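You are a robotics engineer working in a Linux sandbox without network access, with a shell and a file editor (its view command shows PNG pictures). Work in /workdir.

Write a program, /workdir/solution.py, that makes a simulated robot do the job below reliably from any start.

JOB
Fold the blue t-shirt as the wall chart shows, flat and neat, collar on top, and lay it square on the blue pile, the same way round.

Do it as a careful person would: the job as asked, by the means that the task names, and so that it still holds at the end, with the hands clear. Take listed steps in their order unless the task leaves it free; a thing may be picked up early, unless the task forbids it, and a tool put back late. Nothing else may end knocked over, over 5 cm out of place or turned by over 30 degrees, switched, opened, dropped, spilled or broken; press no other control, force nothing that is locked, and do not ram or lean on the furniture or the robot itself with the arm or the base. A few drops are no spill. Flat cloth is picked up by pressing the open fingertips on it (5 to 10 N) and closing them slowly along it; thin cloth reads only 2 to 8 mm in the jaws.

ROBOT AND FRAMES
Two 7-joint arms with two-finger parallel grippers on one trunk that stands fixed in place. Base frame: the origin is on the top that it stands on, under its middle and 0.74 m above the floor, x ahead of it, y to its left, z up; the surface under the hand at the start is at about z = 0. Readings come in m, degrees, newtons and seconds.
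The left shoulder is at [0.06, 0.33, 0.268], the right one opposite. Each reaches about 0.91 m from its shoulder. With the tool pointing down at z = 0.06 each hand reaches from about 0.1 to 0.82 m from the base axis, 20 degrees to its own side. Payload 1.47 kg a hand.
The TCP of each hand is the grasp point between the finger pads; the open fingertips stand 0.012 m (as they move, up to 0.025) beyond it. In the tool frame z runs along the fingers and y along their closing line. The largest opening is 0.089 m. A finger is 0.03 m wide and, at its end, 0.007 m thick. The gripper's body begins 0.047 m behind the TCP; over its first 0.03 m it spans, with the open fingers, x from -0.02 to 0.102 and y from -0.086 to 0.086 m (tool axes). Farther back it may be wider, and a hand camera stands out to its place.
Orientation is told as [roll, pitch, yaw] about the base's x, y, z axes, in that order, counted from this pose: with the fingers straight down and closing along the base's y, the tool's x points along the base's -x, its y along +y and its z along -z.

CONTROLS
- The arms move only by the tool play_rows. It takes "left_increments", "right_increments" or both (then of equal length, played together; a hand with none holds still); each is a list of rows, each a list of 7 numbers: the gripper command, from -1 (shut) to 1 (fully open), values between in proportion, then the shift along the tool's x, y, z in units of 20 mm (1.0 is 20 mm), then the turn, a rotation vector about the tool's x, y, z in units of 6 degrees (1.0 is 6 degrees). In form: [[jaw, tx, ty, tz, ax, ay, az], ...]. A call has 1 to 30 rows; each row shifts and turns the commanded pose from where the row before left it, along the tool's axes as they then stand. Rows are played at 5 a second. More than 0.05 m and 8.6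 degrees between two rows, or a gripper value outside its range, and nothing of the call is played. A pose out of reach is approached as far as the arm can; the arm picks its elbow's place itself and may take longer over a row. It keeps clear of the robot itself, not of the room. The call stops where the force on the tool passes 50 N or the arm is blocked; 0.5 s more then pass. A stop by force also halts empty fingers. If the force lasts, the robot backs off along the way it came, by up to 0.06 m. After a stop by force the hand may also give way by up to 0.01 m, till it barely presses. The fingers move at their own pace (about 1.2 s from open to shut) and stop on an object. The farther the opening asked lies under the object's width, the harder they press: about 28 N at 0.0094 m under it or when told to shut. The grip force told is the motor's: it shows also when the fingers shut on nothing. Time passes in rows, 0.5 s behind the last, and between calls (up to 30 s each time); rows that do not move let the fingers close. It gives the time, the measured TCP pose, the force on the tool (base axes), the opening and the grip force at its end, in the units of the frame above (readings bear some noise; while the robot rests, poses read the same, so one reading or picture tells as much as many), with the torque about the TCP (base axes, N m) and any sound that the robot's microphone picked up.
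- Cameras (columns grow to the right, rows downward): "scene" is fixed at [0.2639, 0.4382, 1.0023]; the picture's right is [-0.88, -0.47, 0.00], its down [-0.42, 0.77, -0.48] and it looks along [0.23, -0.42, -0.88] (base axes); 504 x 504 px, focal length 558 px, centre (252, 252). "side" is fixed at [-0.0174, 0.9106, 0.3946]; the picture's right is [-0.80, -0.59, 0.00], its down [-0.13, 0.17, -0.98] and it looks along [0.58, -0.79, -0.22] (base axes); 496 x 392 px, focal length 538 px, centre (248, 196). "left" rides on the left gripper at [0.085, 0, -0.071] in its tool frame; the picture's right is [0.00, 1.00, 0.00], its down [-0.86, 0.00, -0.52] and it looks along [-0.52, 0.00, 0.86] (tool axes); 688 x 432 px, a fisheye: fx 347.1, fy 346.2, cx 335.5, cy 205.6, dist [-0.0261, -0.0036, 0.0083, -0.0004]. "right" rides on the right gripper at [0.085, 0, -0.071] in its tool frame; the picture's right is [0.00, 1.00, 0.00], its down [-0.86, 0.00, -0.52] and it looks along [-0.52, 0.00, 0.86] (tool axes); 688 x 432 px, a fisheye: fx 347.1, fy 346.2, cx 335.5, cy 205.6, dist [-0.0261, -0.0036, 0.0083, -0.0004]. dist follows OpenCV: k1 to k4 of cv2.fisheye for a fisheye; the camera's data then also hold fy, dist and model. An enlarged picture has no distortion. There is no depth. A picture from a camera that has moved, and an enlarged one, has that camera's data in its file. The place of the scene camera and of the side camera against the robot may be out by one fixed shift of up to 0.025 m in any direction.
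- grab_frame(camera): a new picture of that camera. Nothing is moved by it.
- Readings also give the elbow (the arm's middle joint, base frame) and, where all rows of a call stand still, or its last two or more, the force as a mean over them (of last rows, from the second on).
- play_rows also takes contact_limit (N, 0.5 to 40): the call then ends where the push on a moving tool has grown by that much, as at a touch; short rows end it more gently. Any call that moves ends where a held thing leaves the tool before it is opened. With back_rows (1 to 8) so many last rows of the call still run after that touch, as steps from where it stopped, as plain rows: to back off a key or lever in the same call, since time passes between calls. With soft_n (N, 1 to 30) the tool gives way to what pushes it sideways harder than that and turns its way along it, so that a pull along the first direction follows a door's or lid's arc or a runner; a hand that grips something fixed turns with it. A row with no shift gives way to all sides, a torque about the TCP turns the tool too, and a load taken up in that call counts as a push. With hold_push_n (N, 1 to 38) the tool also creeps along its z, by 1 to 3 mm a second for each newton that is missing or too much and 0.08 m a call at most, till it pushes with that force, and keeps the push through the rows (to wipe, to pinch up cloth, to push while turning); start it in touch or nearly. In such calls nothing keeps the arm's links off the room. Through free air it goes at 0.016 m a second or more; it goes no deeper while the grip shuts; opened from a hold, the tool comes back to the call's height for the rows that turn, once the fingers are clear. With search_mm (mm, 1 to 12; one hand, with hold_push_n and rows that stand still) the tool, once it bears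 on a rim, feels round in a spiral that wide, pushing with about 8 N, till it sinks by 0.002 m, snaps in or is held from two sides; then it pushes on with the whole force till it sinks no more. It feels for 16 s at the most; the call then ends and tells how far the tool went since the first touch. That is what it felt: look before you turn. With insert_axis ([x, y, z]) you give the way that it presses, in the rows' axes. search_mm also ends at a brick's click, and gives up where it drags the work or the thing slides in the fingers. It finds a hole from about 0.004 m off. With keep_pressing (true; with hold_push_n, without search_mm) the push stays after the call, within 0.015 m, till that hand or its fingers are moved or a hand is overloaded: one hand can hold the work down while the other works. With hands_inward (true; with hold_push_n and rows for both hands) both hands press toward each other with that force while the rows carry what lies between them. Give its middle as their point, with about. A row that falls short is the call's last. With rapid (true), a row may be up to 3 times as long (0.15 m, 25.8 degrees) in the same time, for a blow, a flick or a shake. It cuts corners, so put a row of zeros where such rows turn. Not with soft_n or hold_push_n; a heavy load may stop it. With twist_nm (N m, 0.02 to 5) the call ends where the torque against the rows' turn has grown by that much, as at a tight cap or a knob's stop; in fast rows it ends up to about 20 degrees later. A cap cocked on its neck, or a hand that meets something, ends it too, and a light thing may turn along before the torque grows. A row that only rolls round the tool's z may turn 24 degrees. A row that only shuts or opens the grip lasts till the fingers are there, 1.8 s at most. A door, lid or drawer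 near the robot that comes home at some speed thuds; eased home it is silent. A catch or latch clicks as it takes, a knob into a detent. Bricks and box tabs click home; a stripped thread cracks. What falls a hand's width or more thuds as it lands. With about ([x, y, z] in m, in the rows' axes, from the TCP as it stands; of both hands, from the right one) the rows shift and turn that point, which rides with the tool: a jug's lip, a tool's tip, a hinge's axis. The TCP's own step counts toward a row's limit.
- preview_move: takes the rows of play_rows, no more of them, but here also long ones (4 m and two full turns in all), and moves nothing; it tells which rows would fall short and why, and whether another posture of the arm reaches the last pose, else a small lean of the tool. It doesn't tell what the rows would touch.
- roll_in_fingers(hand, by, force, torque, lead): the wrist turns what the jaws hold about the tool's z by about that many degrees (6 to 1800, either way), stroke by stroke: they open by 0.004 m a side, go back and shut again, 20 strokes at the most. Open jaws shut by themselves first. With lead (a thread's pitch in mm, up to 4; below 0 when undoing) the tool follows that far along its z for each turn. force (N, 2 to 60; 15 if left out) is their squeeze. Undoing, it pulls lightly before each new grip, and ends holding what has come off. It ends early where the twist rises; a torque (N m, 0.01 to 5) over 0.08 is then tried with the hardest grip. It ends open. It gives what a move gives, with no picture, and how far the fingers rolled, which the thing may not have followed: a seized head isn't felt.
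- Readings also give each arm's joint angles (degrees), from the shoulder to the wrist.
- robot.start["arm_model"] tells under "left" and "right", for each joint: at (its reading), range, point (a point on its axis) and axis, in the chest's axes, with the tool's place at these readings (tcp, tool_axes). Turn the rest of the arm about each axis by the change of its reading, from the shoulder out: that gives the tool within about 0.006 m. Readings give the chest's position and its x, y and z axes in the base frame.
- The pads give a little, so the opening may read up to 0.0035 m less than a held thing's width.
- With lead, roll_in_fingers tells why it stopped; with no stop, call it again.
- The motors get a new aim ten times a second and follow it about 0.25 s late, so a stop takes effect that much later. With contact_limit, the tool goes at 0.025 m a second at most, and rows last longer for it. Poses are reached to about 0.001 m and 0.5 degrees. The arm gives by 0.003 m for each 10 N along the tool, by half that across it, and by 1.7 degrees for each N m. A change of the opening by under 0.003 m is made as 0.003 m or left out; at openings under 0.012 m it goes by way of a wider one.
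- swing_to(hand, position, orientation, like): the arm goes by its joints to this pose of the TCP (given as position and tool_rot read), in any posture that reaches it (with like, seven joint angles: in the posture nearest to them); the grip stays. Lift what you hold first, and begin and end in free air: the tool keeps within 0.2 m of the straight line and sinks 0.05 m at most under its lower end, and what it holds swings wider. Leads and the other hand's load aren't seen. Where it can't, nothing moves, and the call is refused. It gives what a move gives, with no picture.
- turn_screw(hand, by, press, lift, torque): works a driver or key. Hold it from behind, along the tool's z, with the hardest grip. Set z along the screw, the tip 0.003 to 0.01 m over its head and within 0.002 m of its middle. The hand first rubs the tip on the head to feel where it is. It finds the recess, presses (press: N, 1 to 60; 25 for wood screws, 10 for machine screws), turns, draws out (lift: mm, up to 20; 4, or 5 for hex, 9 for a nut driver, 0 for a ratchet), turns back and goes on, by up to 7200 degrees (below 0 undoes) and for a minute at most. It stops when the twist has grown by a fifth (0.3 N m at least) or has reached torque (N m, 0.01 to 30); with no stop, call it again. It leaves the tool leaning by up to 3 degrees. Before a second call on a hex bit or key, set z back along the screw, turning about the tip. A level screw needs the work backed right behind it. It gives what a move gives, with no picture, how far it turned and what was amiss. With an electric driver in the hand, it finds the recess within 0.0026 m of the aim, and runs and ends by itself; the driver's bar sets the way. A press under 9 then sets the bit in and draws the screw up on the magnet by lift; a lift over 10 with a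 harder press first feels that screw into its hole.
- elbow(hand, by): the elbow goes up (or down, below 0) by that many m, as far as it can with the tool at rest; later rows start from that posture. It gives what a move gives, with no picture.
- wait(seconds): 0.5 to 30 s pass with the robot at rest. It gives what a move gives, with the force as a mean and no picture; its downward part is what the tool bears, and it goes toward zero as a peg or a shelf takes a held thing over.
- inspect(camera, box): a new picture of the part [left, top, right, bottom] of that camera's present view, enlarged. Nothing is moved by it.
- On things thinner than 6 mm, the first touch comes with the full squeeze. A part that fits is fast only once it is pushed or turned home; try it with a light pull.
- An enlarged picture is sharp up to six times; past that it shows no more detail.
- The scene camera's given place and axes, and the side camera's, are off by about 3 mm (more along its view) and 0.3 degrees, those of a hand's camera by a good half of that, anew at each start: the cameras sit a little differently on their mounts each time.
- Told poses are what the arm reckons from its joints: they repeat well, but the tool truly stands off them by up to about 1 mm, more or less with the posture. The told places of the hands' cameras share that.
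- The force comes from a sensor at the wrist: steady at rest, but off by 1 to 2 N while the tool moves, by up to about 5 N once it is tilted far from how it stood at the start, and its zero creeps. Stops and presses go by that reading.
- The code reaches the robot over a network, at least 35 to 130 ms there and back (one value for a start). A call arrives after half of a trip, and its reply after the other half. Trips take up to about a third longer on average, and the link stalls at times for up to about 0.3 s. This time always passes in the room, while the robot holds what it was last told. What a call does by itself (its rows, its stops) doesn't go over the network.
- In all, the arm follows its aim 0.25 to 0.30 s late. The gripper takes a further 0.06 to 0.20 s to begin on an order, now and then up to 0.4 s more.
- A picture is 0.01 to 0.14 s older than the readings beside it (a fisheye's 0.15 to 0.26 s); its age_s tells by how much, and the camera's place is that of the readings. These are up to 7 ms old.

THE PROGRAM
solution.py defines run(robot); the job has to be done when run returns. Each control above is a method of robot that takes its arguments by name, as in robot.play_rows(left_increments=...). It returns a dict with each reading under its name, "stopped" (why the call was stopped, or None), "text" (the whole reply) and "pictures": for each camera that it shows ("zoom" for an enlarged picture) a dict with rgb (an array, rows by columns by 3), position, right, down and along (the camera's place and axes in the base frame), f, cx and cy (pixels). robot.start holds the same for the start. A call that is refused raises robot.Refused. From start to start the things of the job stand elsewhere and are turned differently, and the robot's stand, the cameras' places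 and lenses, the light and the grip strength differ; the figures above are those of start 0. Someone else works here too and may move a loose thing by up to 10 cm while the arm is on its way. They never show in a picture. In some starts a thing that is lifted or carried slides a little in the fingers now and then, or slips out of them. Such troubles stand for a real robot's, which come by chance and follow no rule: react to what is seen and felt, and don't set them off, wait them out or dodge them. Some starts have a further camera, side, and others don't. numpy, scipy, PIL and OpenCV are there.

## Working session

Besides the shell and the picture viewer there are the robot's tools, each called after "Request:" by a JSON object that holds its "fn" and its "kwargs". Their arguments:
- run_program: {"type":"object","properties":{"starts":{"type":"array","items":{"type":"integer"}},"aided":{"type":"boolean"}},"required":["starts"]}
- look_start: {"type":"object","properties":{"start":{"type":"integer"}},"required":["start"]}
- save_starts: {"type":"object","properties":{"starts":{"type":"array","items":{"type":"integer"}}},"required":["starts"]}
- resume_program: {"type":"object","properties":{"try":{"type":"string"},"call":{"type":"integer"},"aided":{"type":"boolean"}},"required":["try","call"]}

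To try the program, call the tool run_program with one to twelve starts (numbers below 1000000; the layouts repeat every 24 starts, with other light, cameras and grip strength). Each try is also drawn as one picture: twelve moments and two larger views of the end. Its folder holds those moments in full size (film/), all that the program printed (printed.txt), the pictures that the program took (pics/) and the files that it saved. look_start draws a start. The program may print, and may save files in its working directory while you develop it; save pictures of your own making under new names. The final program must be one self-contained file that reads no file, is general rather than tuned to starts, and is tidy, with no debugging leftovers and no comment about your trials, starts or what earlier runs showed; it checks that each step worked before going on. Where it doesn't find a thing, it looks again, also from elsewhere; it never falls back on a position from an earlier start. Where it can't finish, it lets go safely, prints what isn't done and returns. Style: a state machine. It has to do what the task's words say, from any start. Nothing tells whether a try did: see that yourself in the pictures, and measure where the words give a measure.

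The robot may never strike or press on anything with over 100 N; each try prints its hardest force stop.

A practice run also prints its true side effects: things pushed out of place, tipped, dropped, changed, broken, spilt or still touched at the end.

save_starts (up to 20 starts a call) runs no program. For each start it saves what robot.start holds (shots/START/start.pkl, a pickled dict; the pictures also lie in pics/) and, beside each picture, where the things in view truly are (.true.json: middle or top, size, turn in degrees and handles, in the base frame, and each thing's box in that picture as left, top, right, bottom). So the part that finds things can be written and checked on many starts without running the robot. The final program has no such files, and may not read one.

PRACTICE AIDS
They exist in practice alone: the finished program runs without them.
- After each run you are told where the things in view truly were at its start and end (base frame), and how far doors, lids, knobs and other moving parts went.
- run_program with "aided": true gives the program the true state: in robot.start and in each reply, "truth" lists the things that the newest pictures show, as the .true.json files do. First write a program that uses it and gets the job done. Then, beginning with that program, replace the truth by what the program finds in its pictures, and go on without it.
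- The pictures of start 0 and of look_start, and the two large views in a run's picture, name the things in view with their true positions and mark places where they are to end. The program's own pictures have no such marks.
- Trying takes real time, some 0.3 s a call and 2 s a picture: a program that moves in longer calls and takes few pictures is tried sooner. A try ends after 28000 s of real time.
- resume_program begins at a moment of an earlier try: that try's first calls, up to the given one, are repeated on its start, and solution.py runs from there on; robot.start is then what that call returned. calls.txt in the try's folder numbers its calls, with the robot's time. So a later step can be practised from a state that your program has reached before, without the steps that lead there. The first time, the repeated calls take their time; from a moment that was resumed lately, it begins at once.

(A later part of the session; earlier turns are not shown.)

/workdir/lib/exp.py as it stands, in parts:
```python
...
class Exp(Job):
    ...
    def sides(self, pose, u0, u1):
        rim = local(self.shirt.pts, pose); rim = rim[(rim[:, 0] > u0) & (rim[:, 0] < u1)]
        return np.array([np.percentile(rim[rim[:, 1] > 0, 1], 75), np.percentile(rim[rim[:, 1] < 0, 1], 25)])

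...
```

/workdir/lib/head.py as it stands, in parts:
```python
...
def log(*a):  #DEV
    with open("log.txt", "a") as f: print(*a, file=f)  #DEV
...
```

```bash
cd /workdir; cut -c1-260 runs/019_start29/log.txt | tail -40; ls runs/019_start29
```

```text
       [  0.319,   0.241,   0.028, -87.277,  -9.324, -14.459],
       [  0.207,   0.236,   0.158, -87.277, -24.413,  -9.112],
       [  0.162,   0.234,   0.3  , -87.277, -39.529,  -1.8  ],
       [  0.515,  -0.117,   0.303, -77.526,   3.024, -13.67 ],
       [  0.496,  -0.121,   0.258, -77.526,   3.024, -13.67 ],
       [  0.327,  -0.159,   0.099, -77.526,   3.024, -13.67 ],
       [  0.259,  -0.174,   0.059, -77.526,   3.024, -13.67 ]]), 'right': array([[  0.364,   0.101,   0.007, -87.277, -10.654,  13.509],
       [  0.337,   0.099,   0.007, -87.277, -10.654,  13.509],
       [  0.327,   0.097,   0.028, -87.277, -10.654,  13.509],
       [  0.215,   0.092,   0.159, -87.277,  -0.665,  13.984],
       [  0.17 ,   0.089,   0.303, -82.814,  -0.665,  13.984],
       [  0.547,  -0.258,   0.303, -77.526,  -3.024,  13.67 ],
       [  0.527,  -0.262,   0.258, -77.526,  -3.024,  13.67 ],
       [  0.358,  -0.3  ,   0.099, -77.526,  -3.024,  13.67 ],
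       [  0.29 ,  -0.315,   0.059, -77.526,  -3.024,  13.67 ]])}
#17 [1428s t=343.4] take/spin  | l [0.27 0.24 0.38] [-107    0    0] F[0.6, 0.4, -0.4] w88.8 | r [ 0.3   -0.24   0.379] [-113    0    0] F[-0.1, -0.3, 0.2] w88.8
#18 [1438s t=346.6] take  | l [0.357 0.241 0.035] [-87  -9 -14] F[0.4, 0.4, 0.0] w53.6 | r [0.363 0.1   0.034] [-87 -11  13] F[0.3, 0.1, 0.5] w53.6
#19 [1448s t=347.6] take  | l [0.357 0.241 0.012] [-87  -9 -15] F[0.2, 0.8, 0.0] w53.6 | r [0.364 0.101 0.012] [-87 -10  13] F[0.5, -0.1, 0.6] w53.6
#20 [1484s t=349.9] take  | l [0.332 0.239 0.008] [-87  -9 -15] F[2.6, 0.4, 7.8] w7.2 | r [0.34  0.102 0.01 ] [-88 -10  14] F[2.6, 0.3, 8.8] w8.0
#23 [1494s t=349.9] snap  | l [0.332 0.239 0.008] [-87  -9 -15] F[2.6, 0.4, 7.8] w7.2 | r [0.34  0.102 0.01 ] [-88 -10  14] F[2.6, 0.3, 8.8] w8.0
#25 [1500s t=349.9] snap  | l [0.332 0.239 0.008] [-87  -9 -15] F[2.6, 0.4, 7.8] w7.2 | r [0.34  0.102 0.01 ] [-88 -10  14] F[2.6, 0.3, 8.8] w8.0
#26 [1541s t=353.3] carry  | l [0.16  0.233 0.297] [-87 -39  -1] F[0.9, -0.5, 0.0] w6.8 | r [0.168 0.089 0.298] [-83  -1  13] F[0.1, 1.3, -0.4] w8.0
#27 [1544s t=353.3] snap  | l [0.16  0.233 0.297] [-87 -39  -1] F[0.9, -0.5, 0.0] w6.8 | r [0.168 0.089 0.298] [-83  -1  13] F[0.1, 1.3, -0.4] w8.0
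#28 [1546s t=353.3] snap  | l [0.16  0.233 0.297] [-87 -39  -1] F[0.9, -0.5, 0.0] w6.8 | r [0.168 0.089 0.298] [-83  -1  13] F[0.1, 1.3, -0.4] w8.0
#29 [1592s t=358.6] carry  | l [ 0.258 -0.173  0.06 ] [-77   2 -14] F[0.9, -0.6, 0.7] w6.4 | r [ 0.291 -0.313  0.059] [-77  -3  14] F[0.9, 1.7, 1.8] w8.0
#30 [1595s t=358.6] snap  | l [ 0.258 -0.173  0.06 ] [-77   2 -14] F[0.9, -0.6, 0.7] w6.4 | r [ 0.291 -0.313  0.059] [-77  -3  14] F[0.9, 1.7, 1.8] w8.0
#31 [1597s t=358.6] snap  | l [ 0.258 -0.173  0.06 ] [-77   2 -14] F[0.9, -0.6, 0.7] w6.4 | r [ 0.291 -0.313  0.059] [-77  -3  14] F[0.9, 1.7, 1.8] w8.0
#32 [1617s t=360.4] let_go  | l [ 0.249 -0.175  0.06 ] [-77   2 -14] F[0.2, 0.3, -0.2] w22.4 | r [ 0.283 -0.315  0.059] [-77  -3  14] F[0.1, 0.2, 0.5] w22.0
#33 [1633s t=361.6] let_go  | l [ 0.247 -0.165  0.144] [-77   2 -14] F[-0.1, 0.3, -0.2] w22.4 | r [ 0.285 -0.326  0.144] [-78  -3  14] F[0.0, 0.0, 0.1] w22.0
#34 [1635s t=361.6] snap  | l [ 0.247 -0.165  0.144] [-77   2 -14] F[-0.1, 0.3, -0.2] w22.4 | r [ 0.285 -0.326  0.144] [-78  -3  14] F[0.0, 0.0, 0.1] w22.0
#35 [1636s t=361.6] snap  | l [ 0.247 -0.165  0.144] [-77   2 -14] F[-0.1, 0.3, -0.2] w22.4 | r [ 0.285 -0.326  0.144] [-78  -3  14] F[0.0, 0.0, 0.1] w22.0
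#36 [1639s t=364.7] pictures/rest  | l [0.269 0.239 0.381] [-33   0   0] F[0.4, 0.3, -0.4] w88.4 | r [ 0.302 -0.24   0.381] [-43   0   0] F[0.2, 0.4, 0.8] w88.8
POSTURE left [145.3, 55.9, -154.8, 122.5, 22.2, 109.2, -45.1]
#37 [1643s t=368.9] rest/untangle  | l [0.27 0.24 0.38] [0 0 0] F[0.5, 0.5, -0.3] w88.4 | r [ 0.301 -0.24   0.38 ] [-43   0   0] F[0.3, 0.2, 0.2] w88.8
#38 [1645s t=370.0] rest/spin  | l [0.27 0.24 0.38] [0 0 0] F[0.5, 0.5, -0.3] w88.4 | r [ 0.301 -0.24   0.38 ] [0 0 0] F[0.0, 0.2, 0.2] w88.8
#39 [1647s t=371.8] check_pile/pictures  | l [0.27 0.24 0.38] [0 0 0] F[0.4, 0.6, -0.2] w88.4 | r [ 0.357 -0.225  0.432] [ 0 36  0] F[0.2, 0.2, 0.3] w88.8
#41 [1649s t=373.5] check_pile/pictures  | l [0.27 0.24 0.38] [0 0 0] F[0.5, 0.6, -0.2] w88.4 | r [ 0.299 -0.224  0.454] [0 8 0] F[0.2, 0.2, 0.2] w88.8
#43 [1652s t=374.7] pictures/rest  | l [0.27 0.24 0.38] [0 0 0] F[0.6, 0.5, -0.2] w88.4 | r [ 0.3  -0.24  0.38] [-7  0  0] F[0.3, 0.4, 0.9] w88.8
END [{'name': 'blue t-shirt', 'centre': [0.347, -0.232, 0.056], 'corners': [[0.236, -0.159, 0.056], [0.263, -0.34, 0.065], [0.487, -0.303, 0.053], [0.454, -0.119, 0.045]], 'top_z': 0.079, 'own_corners': [[0.39, -0.146, 0.043], [0.41, -0.272, 0.048], [0.389, -0
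ONPILE [array([ 0.016, -0.012, -9.251])] [-0.127 -0.102] [0.123 0.098]
calls.txt
film
film.png
log.txt
pics
printed.txt
solution.py
x020_pinch_left.jpg
x022_pinch_side.jpg
x024_pinch_scene.jpg
x026_hang_side.jpg
x027_hang_scene.jpg
x029_down_side.jpg
x030_down_scene.jpg
x033_off_side.jpg
x034_off_scene.jpg
```

```bash
cd /workdir; cat lib/mont.py; grep -n "PACKET\|LOOK" runs/019_start29/log.txt | cut -c1-250; ls runs/019_start29/pics | tail -8; python3 - <<'EOF'
import cv2, glob, numpy as np
fs=sorted(glob.glob('runs/019_start29/x*.jpg'))
ims=[cv2.resize(cv2.imread(f),(420,420)) for f in fs]
ps=sorted(glob.glob('runs/019_start29/pics/*right.png'))[-2:]
ims+= [cv2.resize(cv2.imread(p)[0:300,190:490],(420,420)) for p in ps]
while len(ims)%4: ims.append(np.zeros((420,420,3),np.uint8))
m=np.vstack([np.hstack(ims[i:i+4]) for i in range(0,len(ims),4)])
m=(255*(m/255.)**0.6).astype(np.uint8)
cv2.imwrite('v/a.png',m)
EOF
```

```text
import sys, cv2, numpy as np
def mont(files, out, cols=3, h=500):
    ims=[]
    for f in files:
        im=cv2.imread(f) if isinstance(f,str) else f
        s=h/im.shape[0]; im=cv2.resize(im,None,fx=s,fy=s,interpolation=cv2.INTER_AREA if s<1 else cv2.INTER_CUBIC)
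        if isinstance(f,str): cv2.putText(im,f.split('/')[-1][:-4],(4,16),0,0.55,(0,0,255),2)
        ims.append(im)
    rows=[np.hstack([i[:h] if i.shape[0]>=h else np.pad(i,((0,h-i.shape[0]),(0,0),(0,0))) for i in ims[a:a+cols]]) for a in range(0,len(ims),cols)]
    W=max(r.shape[1] for r in rows)
    cv2.imwrite(out,np.vstack([np.pad(r,((0,0),(0,W-r.shape[1]),(0,0))) for r in rows]))
if __name__=='__main__':
    mont(sys.argv[4:],sys.argv[1],int(sys.argv[2]),int(sys.argv[3]))
15:LOOK 15 pile [ 0.369 -0.223 12.474] area 0.041 [[0.2, 0.199, 0.02], [0.199, 0.128, 0.016], [0.237, 0.203, 0.009], [0.214, 0.166, 0.007]] [0.143, 0.153, 0.002] 0.29 0.044
16:PACKET [  0.367   0.171 182.723] at [ 0.245 -0.   ] [0.229 0.19 ] out 0.001 fill 0.941
231_zoom.json
231_zoom.png
232_zoom.json
232_zoom.png
238_right.json
238_right.png
240_right.json
240_right.png
```

View /workdir/v/a.png

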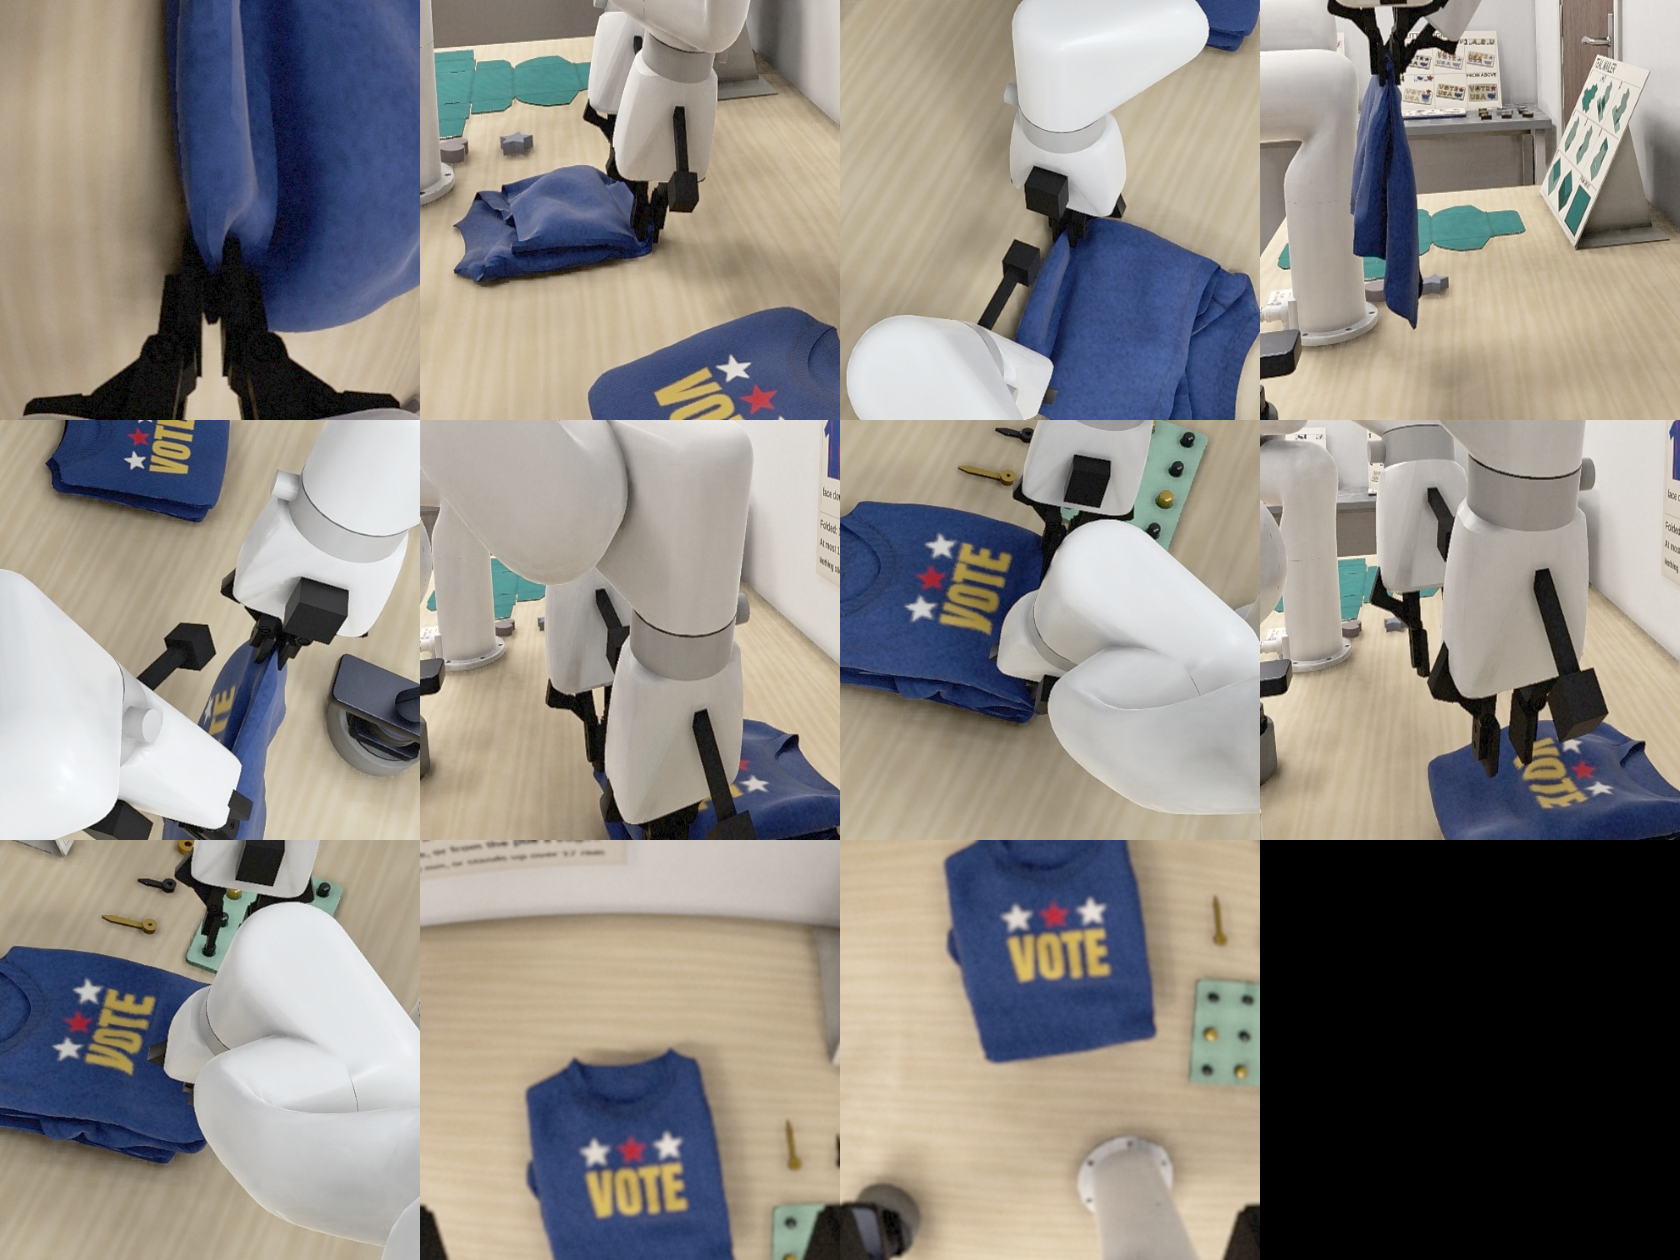

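```bash
cd /workdir; cat sq.py | head -40; python3 sq.py 018 | cut -c1-900
```

```text
import sys,re,glob
for d in sorted(glob.glob(f'runs/{sys.argv[1]}_start*'),key=lambda d:int(d.split('start')[1])):
    if len(sys.argv)>2 and d.split('start')[1] not in sys.argv[2:]: continue
    out=[]
    for l in open(d+'/log.txt'):
        w=l.split()
        if not w: continue
        if w[0]=='STRING': out.append('str')
        elif w[0]=='RELAY': out.append(w[1])
        elif w[0]=='JUDGE': out.append('('+(w[1][1:] if w[1]!='unknown' else '?')+')')
        elif w[0]=='FOLD': out.append('F'+(w[2] if w[1]=='side' else 'hem'))
        elif w[0] in('DRAW','SHIFT','TURN','UNFINISHED','ONPILE','MISHAP','LOST','MISSED','POSTURE','PILE','PACKET','Traceback'): out.append(w[0])
        elif w[0][0]=='#' and re.search(r'force|block',l): out.append('!')
    last=[l for l in open(d+'/log.txt') if l[0]=='#'][-1].split()
    print(d.split('start')[1],int(d.split('start')[1])%24,last[1],last[2],' '.join(out))
48 0 [4777s t=619.8] (?) str (?) spread (?) str (?) spread (.29) hem MISHAP POSTURE POSTURE (.31) berth (.33) side (.33) top (.35) str (?) spread (.28) hem (.31) side (.33) berth POSTURE (.38) berth (.4) top (.39) hem POSTURE (.36) side (.47) side (.48) berth UNFINISHED
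49 1 [2910s t=363.4] (?) str (?) spread (?) str (?) spread (.32) side ! (.86) F1 F-1 ! MISHAP LOST DRAW F-1 ! Fhem PACKET TURN ONPILE
50 2 [4410s t=574.8] (?) str MISHAP (?) str (?) str (?) spread (?) str POSTURE (?) spread (.48) top (.6) berth (.73) hem (.77) side POSTURE POSTURE (.76) top (.55) berth ! (.81) F1 F-1 DRAW ! ! MISHAP LOST DRAW DRAW ! ! MISHAP LOST UNFINISHED
51 3 [4784s t=626.0] (?) str MISSED MISSED MISHAP LOST (?) str (?) str (.28) side (.42) top (.59) berth (.84) hem (.89) berth POSTURE (.66) berth (.63) berth (.7) berth (.73) berth (.76) berth (.76) berth (.74) berth (.75) berth (.75) F1 MISSED DRAW F-1 UNFINISHED
52 4 [4889s t=612.0] (?) str LOST (?) str (?) spread (.25) top (.25) side (.31) top (.44) berth (.59) side (.86) str (?) str (?) spread (.49) top MISHAP (?) str MISSED (?) spread (.59) hem POSTURE (.72) top (.59) berth (.69) F1 DRAW UNFINISHED
53 5 [4153s t=523.9] (?) str MISSED (?) str (?) spread (?) str (?) spread (.39) top ! (.58) berth (.81) F-1 F1 (.27) side (.51) side (.8) F1 DRAW F-1 Fhem PACKET TURN ONPILE
54 6 [5006s t=659.3] (?) str (?) str (?) spread (.41) top (.55) hem (.84) top (.6) side (.83) berth (.58) berth (.52) top (.51) side (.88) side (.37) top (.55) berth (.71) F1 (.43) top (.31) side (.47) side (.81) berth (.7) berth UNFINISHED
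55 7 [3678s t=485.9] (?) str LOST (?) str (?) spread (.3) top (.39) berth (.56) hem (.59) side (.57) top (.59) berth (.76) F1 DRAW F-1 Fhem PACKET TURN ONPILE
56 8 [3675s t=489.5] (?) str (?) str (?) spread (.58) top (.56) hem POSTURE (.85) berth (.93) F1 DRAW DRAW DRAW F-1 DRAW Fhem PACKET TURN ONPILE
57 9 [2315s t=293.3] (?) str MISSED (?) spread (.49) side (.86) berth MISHAP LOST (.88) berth (.69) F-1 F1 Fhem POSTURE PACKET TURN ONPILE
60 12 [4767s t=625.4] (?) str (?) spread (.29) side (.33) side (.32) berth (.34) top (.29) str (?) spread (.47) top (.63) berth (.83) F-1 (.43) side (.44) berth (.39) berth (.41) str (?) spread (.32) side (.35) side POSTURE (.33) berth (.32) berth UNFINISHED
62 14 [4551s t=614.5] POSTURE (?) str (?) str (.27) side POSTURE (.55) top (.62) berth (.79) F-1 POSTURE F1 (.27) side (.5) side (.83) berth (.78) F1 F-1 POSTURE (.28) side (.6) side (.77) top (.62) berth (.84) F-1 F1 (.28) side (.49) side UNFINISHED
```

```bash
cd /workdir; cat t6.py lib/mock.py; cat t.py
```

```text
import sys,os,time
from lib.mock import *
from lib.dev import *
def test(n):
    P=program(); S={}
    look=P.Job.look
    def mylook(self,over,*a):
        f1=sys._getframe(1); f2=f1.f_back; last=self.done[-1]; name=f1.f_code.co_name; S['ink']=None
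        if name=='lay':
            fr=f1.f_locals['frame']
            if last=='string': poly=placed([(-0.02,-0.02),(0.25,-0.07),(0.44,-0.03),(0.46,0.0),(0.25,0.07),(-0.02,0.02)],fr)
            elif last=='spread':
                h=Hold(np.array([0.02,0.14]),np.array([0.32,-0.225])); q=h(resample(WHOLE,0.01))
                if h(np.array([[LENGTH,0]]))[0,0]<0: q[:,0]*=-1
                q[:,0]=np.maximum(q[:,0],-0.01); poly=placed(q*[1,1 if n%2 else -1],fr)
            else:
                pose,up=f2.f_locals['expected']; pose=pose+[.005,-.004,1.5]
                poly=placed(shape_with(ALL_FOLDS) if last in('hem','berth') else np.minimum(WHOLE,[0.33,1]) if last=='top' else WHOLE,pose)
                if up: S['ink']=pose
        elif name in('fold_side','draw','fold_hem'): poly=placed(shape_with(self.folds),self.pose)
        else: poly=S.get('poly')
        S['poly']=poly
        look(self,over,*a)
        if S['ink'] is not None: self.view.gold=filled(placed(rectangle([.05,.09])+WORD,S['ink']))
    P.Job.look=mylook; P.Job.follow_pile=lambda self,p:None
    fp=P.find_pile; true=find_pile(View(survey(n)[:2],0.04)); P.find_pile=lambda v,l=None:true.copy()
    if os.path.exists('log.txt'): os.remove('log.txt')
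    t=time.time(); M=Mock(n,lambda M:S['poly'])
    try: P.run(M)
    except Exception: pass
    print('=====',n,round(time.time()-t),'s',round(M.t),'sim')
    L=[l for l in open('log.txt') if not l.startswith(('#','LOOK','END'))]
    if len(sys.argv)==2: print(''.join(re.sub(' +',' ',l)[:200].rstrip()+'\n' for l in L[:70]))
    else:
        out=[]
        for l in L:
            w=l.split(); g=re.findall(r'\[[^\]]*\]',l)
            if not w: continue
            if w[0]=='STRING': out.append('str')
            elif w[0]=='RELAY': out.append(w[1]+(g[2] if w[1]=='berth' else ''))
            elif w[0]=='FOLD': out.append(' '.join(w[1:4 if w[1]=='side' else 2]))
            elif w[0] in('DRAW','SHIFT'): out.append(l.strip())
            elif w[0] in('TURN','UNFINISHED','ONPILE'): out.append(w[0])
            elif w[0] in('Traceback',): out.append(''.join(L[-5:]))
        print(re.sub(' +',' ',' | '.join(out[:22])).replace('0.','.'),flush=True)
d=f'/tmp/mock{os.getpid()}'; os.makedirs(d,exist_ok=True); os.chdir(d)
for n in sys.argv[1:]: test(int(n))
"""kinematic mock: perfect arms, synthetic pictures; scripted shirt shapes"""
import numpy as np, cv2, json, sys, importlib.util
from scipy.spatial.transform import Rotation as Rot
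from lib import dev as D
class Mock:
    class Refused(Exception): pass
    def __init__(s, n, shapes):
        s.start=D.start(n); s.start['truth']=D.truth(n); s.shapes=shapes; s.k=-1; s.t=0; s.n=n
        s.p={h:np.array(s.start[h+'_position'],float) for h in D.HANDS}
        s.R={h:Rot.from_euler('xyz',s.start[h+'_tool_rot'],degrees=True).as_matrix()@np.diag([-1.,1,-1]) for h in D.HANDS}
        s.j7={h:s.start[h+'_joint angles'][6] for h in D.HANDS}; s.w={h:.0888 for h in D.HANDS}
        v=D.View(D.survey(n)[:2]); s.bg=v.rgb.copy(); s.bare=np.median(v.rgb[v.bare],0)
        s.bg[(D.GRID[...,1]<-0.4)&(D.GRID[...,0]<0.5)]=s.bare
        s.sv=D.survey(n)
        T=[t for t in D.truth(n) if t['name']=='blue t-shirt'][0]; s.heap=D.length(D.GRID-T['centre'][:2])[...,0]<0.135
        s.dropped=[]
    def tw(s,h):
        R=s.R[h]; lean=D.unit(R[:2,2])*np.degrees(np.arctan2(np.hypot(*R[:2,2]),-R[2,2])); return D.heading(D.leaned(R[:,0],-lean))-D.heading(s.p[h]-0.25*R[:,2]-D.SHOULDER[h])
    def rep(s):
        r={'time':s.t,'stopped':None,'text':''}
        for h in D.HANDS:
            r[h+'_position']=s.p[h].tolist(); r[h+'_tool_rot']=Rot.from_matrix(s.R[h]@np.diag([-1.,1,-1])).as_euler('xyz',degrees=True).tolist()
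            r[h+'_opening']=max(s.w[h],.003); r[h+'_joint angles']=[0,0,0,0,0,0,s.j7[h]]; r[h+'_wrist_force']=[0,0,0]
        return r
    def play_rows(s,**kw):
        n=set(); opened=[]
        for h in D.HANDS:
            rows=kw.get(h+'_increments')
            if rows is None: continue
            json.dumps(rows); n.add(len(rows)); assert 1<=len(rows)<=30
            for r in rows:
                r=np.array(r); assert -1<=r[0]<=1 and np.linalg.norm(r[1:4])*.02<=.05,r
                assert np.linalg.norm(r[4:])*6<=(24 if not r[1:6].any() else 8.6),r
                a=s.tw(h); s.p[h]=s.p[h]+s.R[h]@r[1:4]*.02; s.R[h]=s.R[h]@Rot.from_rotvec(r[4:]*6,degrees=True).as_matrix()
                s.j7[h]+=D.SIDE[h]*D.wrap(s.tw(h)-a)
                pass
                w=(r[0]+1)/2*.0888
                if s.w[h]<.001<w: opened.append(h)
                s.w[h]=w
        assert len(n)==1; s.t+=n.pop()*.2+.6
        if opened: s.k+=1; s.dropped=[s.p[h][:2].copy() for h in opened]
        return s.rep()
    def swing_to(s,**kw): return s.rep()
    def preview_move(s,**kw):
        json.dumps(kw); assert len({len(v) for v in kw.values()})==1
        return {'stopped':None,'text':'every row is in reach','pictures':{}}
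    def grab_frame(s,camera):
        if camera=='side': raise s.Refused()
        h=camera; c=dict(s.sv[0]); R=s.R[h]; c.update(position=s.p[h]+R@[.085,0,-.071],right=R@[0,1,0],down=R@[-.856,0,-.517],along=R@[-.517,0,.856])
        top=s.bg.copy()
        if s.k>=0:
            top[s.heap]=s.bare; top[D.filled(s.shapes(s))]=(25,35,90)
        u,v=np.meshgrid(np.arange(688.),np.arange(432.)); x=(u-c['cx'])/c['f']; y=(v-c['cy'])/c['fy']; rd=np.hypot(x,y); th=rd.copy()
        for _ in range(4): th=rd/np.polyval([*c['dist'][::-1],1],th**2)
        d=np.stack([x*np.sin(th)/(rd+1e-9),y*np.sin(th)/(rd+1e-9),np.cos(th)],-1)@np.array([c['right'],c['down'],c['along']])
        P=c['position']+d*(-c['position'][2]/np.minimum(d[...,2:],-1e-3)); ij=((P[...,:2]-D.ORIGIN)/D.CELL).astype(np.float32)
        c['rgb']=cv2.remap(top.astype(np.uint8),ij[...,1],ij[...,0],cv2.INTER_LINEAR)
        return dict(s.rep(),pictures={h:c})
def program():
    spec=importlib.util.spec_from_file_location('sol','/workdir/solution.py'); m=importlib.util.module_from_spec(spec); spec.loader.exec_module(m); return m
from lib.runs import *
# t.py RUN out start[:first[:last]] ...
ims=[]; k=float(os.environ.get('K',0.75)); cols=int(os.environ.get('C',6))
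for a in sys.argv[3:]:
    w=a.split(':'); run=f'{sys.argv[1]}_start{w[0]}'; E=list(enumerate(events(run)))
    if len(w)>1: E=E[int(w[1]):int(w[2])+1 if len(w)>2 else None]
    ims+=[tile(run,i,e,k) for i,e in E]
mont(ims,f'v/{sys.argv[2]}.png',cols,ims[0].shape[0])
```

```bash
cd /workdir; python3 - <<'EOF'
import glob,re
for d in sorted(glob.glob('runs/018_start*')):
    L=open(d+'/log.txt').read().split('\n'); sides={}
    for l in L:
        w=l.split()
        if not w: continue
        if w[0]=='side': sides[w[1]]=re.sub(' +',' ',l)
        if w[0]=='FOLD' and w[1]=='side': s=sides[w[2]]; pend=True; ops=[]
        if w[0][0]=='#' and 'take' in l: last=re.findall(r' w([\d.]+)',l)
        if w[0]=='CHECK' and pend:
            pend=False
            print(d[-2:],s.replace('0.','.'),last,'\n      ',re.sub(' +',' ',l).replace('0.','.')[6:])
EOF
```

```text
49  side 1 [.024 .129] [.331 .215] .185 [.095 .092] [ .011 -.033] ['2.7', '3.7'] 
       (-1, 0) [ .427 .254 -136.227] moved [-.001 .001] [.43 .254] .73 [97 97 94 90 85 82 79 77 76 75]
49  side -1 [.02 .14] [.314 .223] .193 [.083 .089] [ .011 -.02 ] ['40.5', '39.4'] 
       (-1, 0) [ .427 .254 -136.251] moved [-. .] [.431 .255] .73 [97 97 95 90 85 82 79 77 76 75]
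49  side -1 [.018 .14 ] [.318 .229] .229 [.081 .086] [ .025 -.019] ['2.4', '2.7'] 
       (0,) [ .459 .184 -139.843] moved [-.001 .016] [.427 .168] .79 [84 88 77 88 87 86 83 82 81 81] [89 87 87 87 85 82 80 77 76 75]
50  side 1 [.018 .133] [.336 .22 ] .22 [.095 .092] [ .04 -.05] ['2.7', '2.4'] 
       (-1, 0) [ .454 .212 -148.898] moved [-.004 -.003] [.437 .242] .81 [84 84 84 83 82 81 82 81 81 81]
50  side -1 [.022 .139] [.349 .175] .165 [.09 .087] [ .005 -.036] ['4.0', '2.4'] 
       (0,) [ .453 .213 -147.036] moved [ .001 -.001] [.437 .176] .94 [88 89 89 87 87 86 87 88 88 88] [88 87 88 89 89 89 88 87 89 87]
51  side 1 [.054 .138] [.348 .158] .158 [.095 .092] [ .04 -.022] ['5.5', '4.7'] 
       (-1, 0) [ .636 .133 168.501] moved [-.003 -.002] [.434 .254] .78 [72 85 90 94 95 95 95 96 98 98]
52  side 1 [.02 .136] [.316 .2 ] .18 [.095 .092] [ .03 -.022] ['3.6', '2.9'] 
       (-1, 0) [ .582 .234 -179.661] moved [-.002 -.001] [.43 .243] .63 [87 86 84 82 80 78 75 73 71 71]
53  side -1 [.025 .138] [.27 .171] .171 [.095 .092] [ .04 -. ] ['2.3', '4.3'] 
       (1, 0) [ .567 .153 -17.719] moved [ . -.004] [.435 .241] .81 [83 84 83 82 81 79 77 83 86 96]
53  side 1 [.027 .138] [.329 .212] .192 [.09 .086] [ .017 -. ] ['2.3', '4.0'] 
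       (0,) [ .564 .165 -172.746] moved [ .001 -.012] [.443 .16 ] .63 [86 88 88 87 88 85 86 84 84 81] [69 71 71 70 71 71 70 75 82 89]
53  side 1 [.03 .135] [.32 .218] .218 [.095 .092] [ .04 -.016] ['2.9', '2.9'] 
       (-1, 0) [ .566 .103 17.582] moved [-.002 . ] [.428 .241] .66 [82 83 81 80 78 77 76 75 77 75]
53  side -1 [.026 .137] [.326 .196] .196 [.088 .088] [ .04 -. ] ['2.9', '4.3'] 
       (0,) [ .558 .065 176.744] moved [.002 .004] [.423 .177] .87 [91 94 90 89 88 84 85 85 86 86] [89 90 90 90 90 88 86 83 83 81]
54  side 1 [.022 .129] [.333 .21 ] .18 [.095 .092] [ .024 -.035] ['4.8', '2.6'] 
       (-1, 0) [ .621 .169 163.39 ] moved [-. .003] [.445 .231] .56 [77 75 73 70 69 66 65 63 62 58]
55  side 1 [.017 .138] [.332 .19 ] .18 [.095 .092] [ .007 -.014] ['3.6', '2.3'] 
       (-1, 0) [ .621 .147 178.78 ] moved [-.001 .001] [.433 .248] .74 [89 87 86 85 84 81 78 74 73 70]
55  side -1 [.017 .138] [.349 .173] .173 [.087 .084] [ .018 -. ] ['2.9', '4.9'] 
       (0,) [ .622 .096 174.754] moved [-.001 .006] [.434 .172] .9 [83 85 87 87 88 88 87 85 84 86] [84 85 87 89 89 87 86 84 84 82]
56  side 1 [.02 .136] [.33 .223] .223 [.095 .092] [ .032 -.063] ['3.2', '3.2'] 
       (-1, 0) [ .63 .168 141.476] moved [-.004 -.002] [.433 .241] .77 [86 85 86 85 80 78 78 78 78 79]
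56  side -1 [.023 .137] [.326 .223] .223 [.083 .085] [ .024 -.036] ['2.3', '2.3'] 
       (0,) [ .481 .014 11.716] moved [-.003 .013] [.429 .173] .83 [87 88 88 87 87 87 86 85 82 78] [89 88 88 87 87 86 85 82 81 77]
57  side -1 [.026 .142] [.35 .158] .158 [.095 .092] [ .04 -.005] ['3.6', '4.8'] 
       (1, 0) [ .602 .141 -17.461] moved [-.001 -.006] [.44 .253] .76 [90 92 93 94 95 94 93 95 97 96]
57  side 1 [.03 .143] [.348 .198] .188 [.085 .079] [ .014 -.005] ['4.3', '3.6'] 
       (0,) [ .601 .148 -172.188] moved [ . -.008] [.442 .175] .82 [84 86 86 86 86 82 84 89 91 91] [82 82 84 85 87 87 87 89 92 91]
60  side -1 [.02 .139] [.331 .227] .167 [.095 .092] [ .031 -.007] ['3.1', '3.1'] 
       (1, 0) [ .57 .151 178.204] moved [. .004] [.44 .246] .71 [87 87 85 85 82 79 76 72 70 61]
62  side -1 [.024 .136] [.349 .171] .171 [.095 .092] [ .04 -. ] ['2.7', '4.5'] 
       (1, 0) [ .608 .154 -169.568] moved [ . -.004] [.435 .247] .88 [84 85 88 89 88 87 87 88 91 91]
62  side 1 [.022 .137] [.31 .21] .19 [.089 .082] [ .012 -. ] ['5.1', '4.8'] 
       (0,) [ .603 .181 -167.312] moved [-.001 -.028] [.435 .156] .6 [87 88 87 87 85 83 79 77 75 75] [62 65 69 71 73 76 78 84 86 86]
62  side 1 [.019 .132] [.271 .187] .187 [.095 .092] [ .04 -.014] ['3.9', '2.7'] 
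       (-1, 0) [ .58 .018 157.995] moved [-.002 .001] [.434 .237] .72 [85 81 80 79 77 75 74 74 75 80]
62  side -1 [.023 .136] [.348 .181] .171 [.092 .09 ] [ .004 -. ] ['4.8', '2.1'] 
       (0,) [ .582 .017 158.764] moved [-.001 . ] [.433 .161] .7 [87 83 80 79 77 76 76 77 78 83] [74 78 83 85 86 85 84 82 83 80]
62  side -1 [.032 .136] [.349 .188] .188 [.095 .092] [ .04 -. ] ['4.5', '5.1'] 
       (1, 0) [ .617 .114 179.613] moved [ .001 -.002] [.435 .243] .82 [78 84 86 86 84 83 83 83 85 86]
62  side 1 [.034 .136] [.325 .215] .195 [.09 .086] [ .014 -. ] ['3.9', '2.7'] 
       (0,) [ .618 .119 177.796] moved [-.001 -.005] [.431 .16 ] .62 [81 76 72 74 73 75 74 76 77 77] [79 84 84 85 85 86 86 86 87 85]
```

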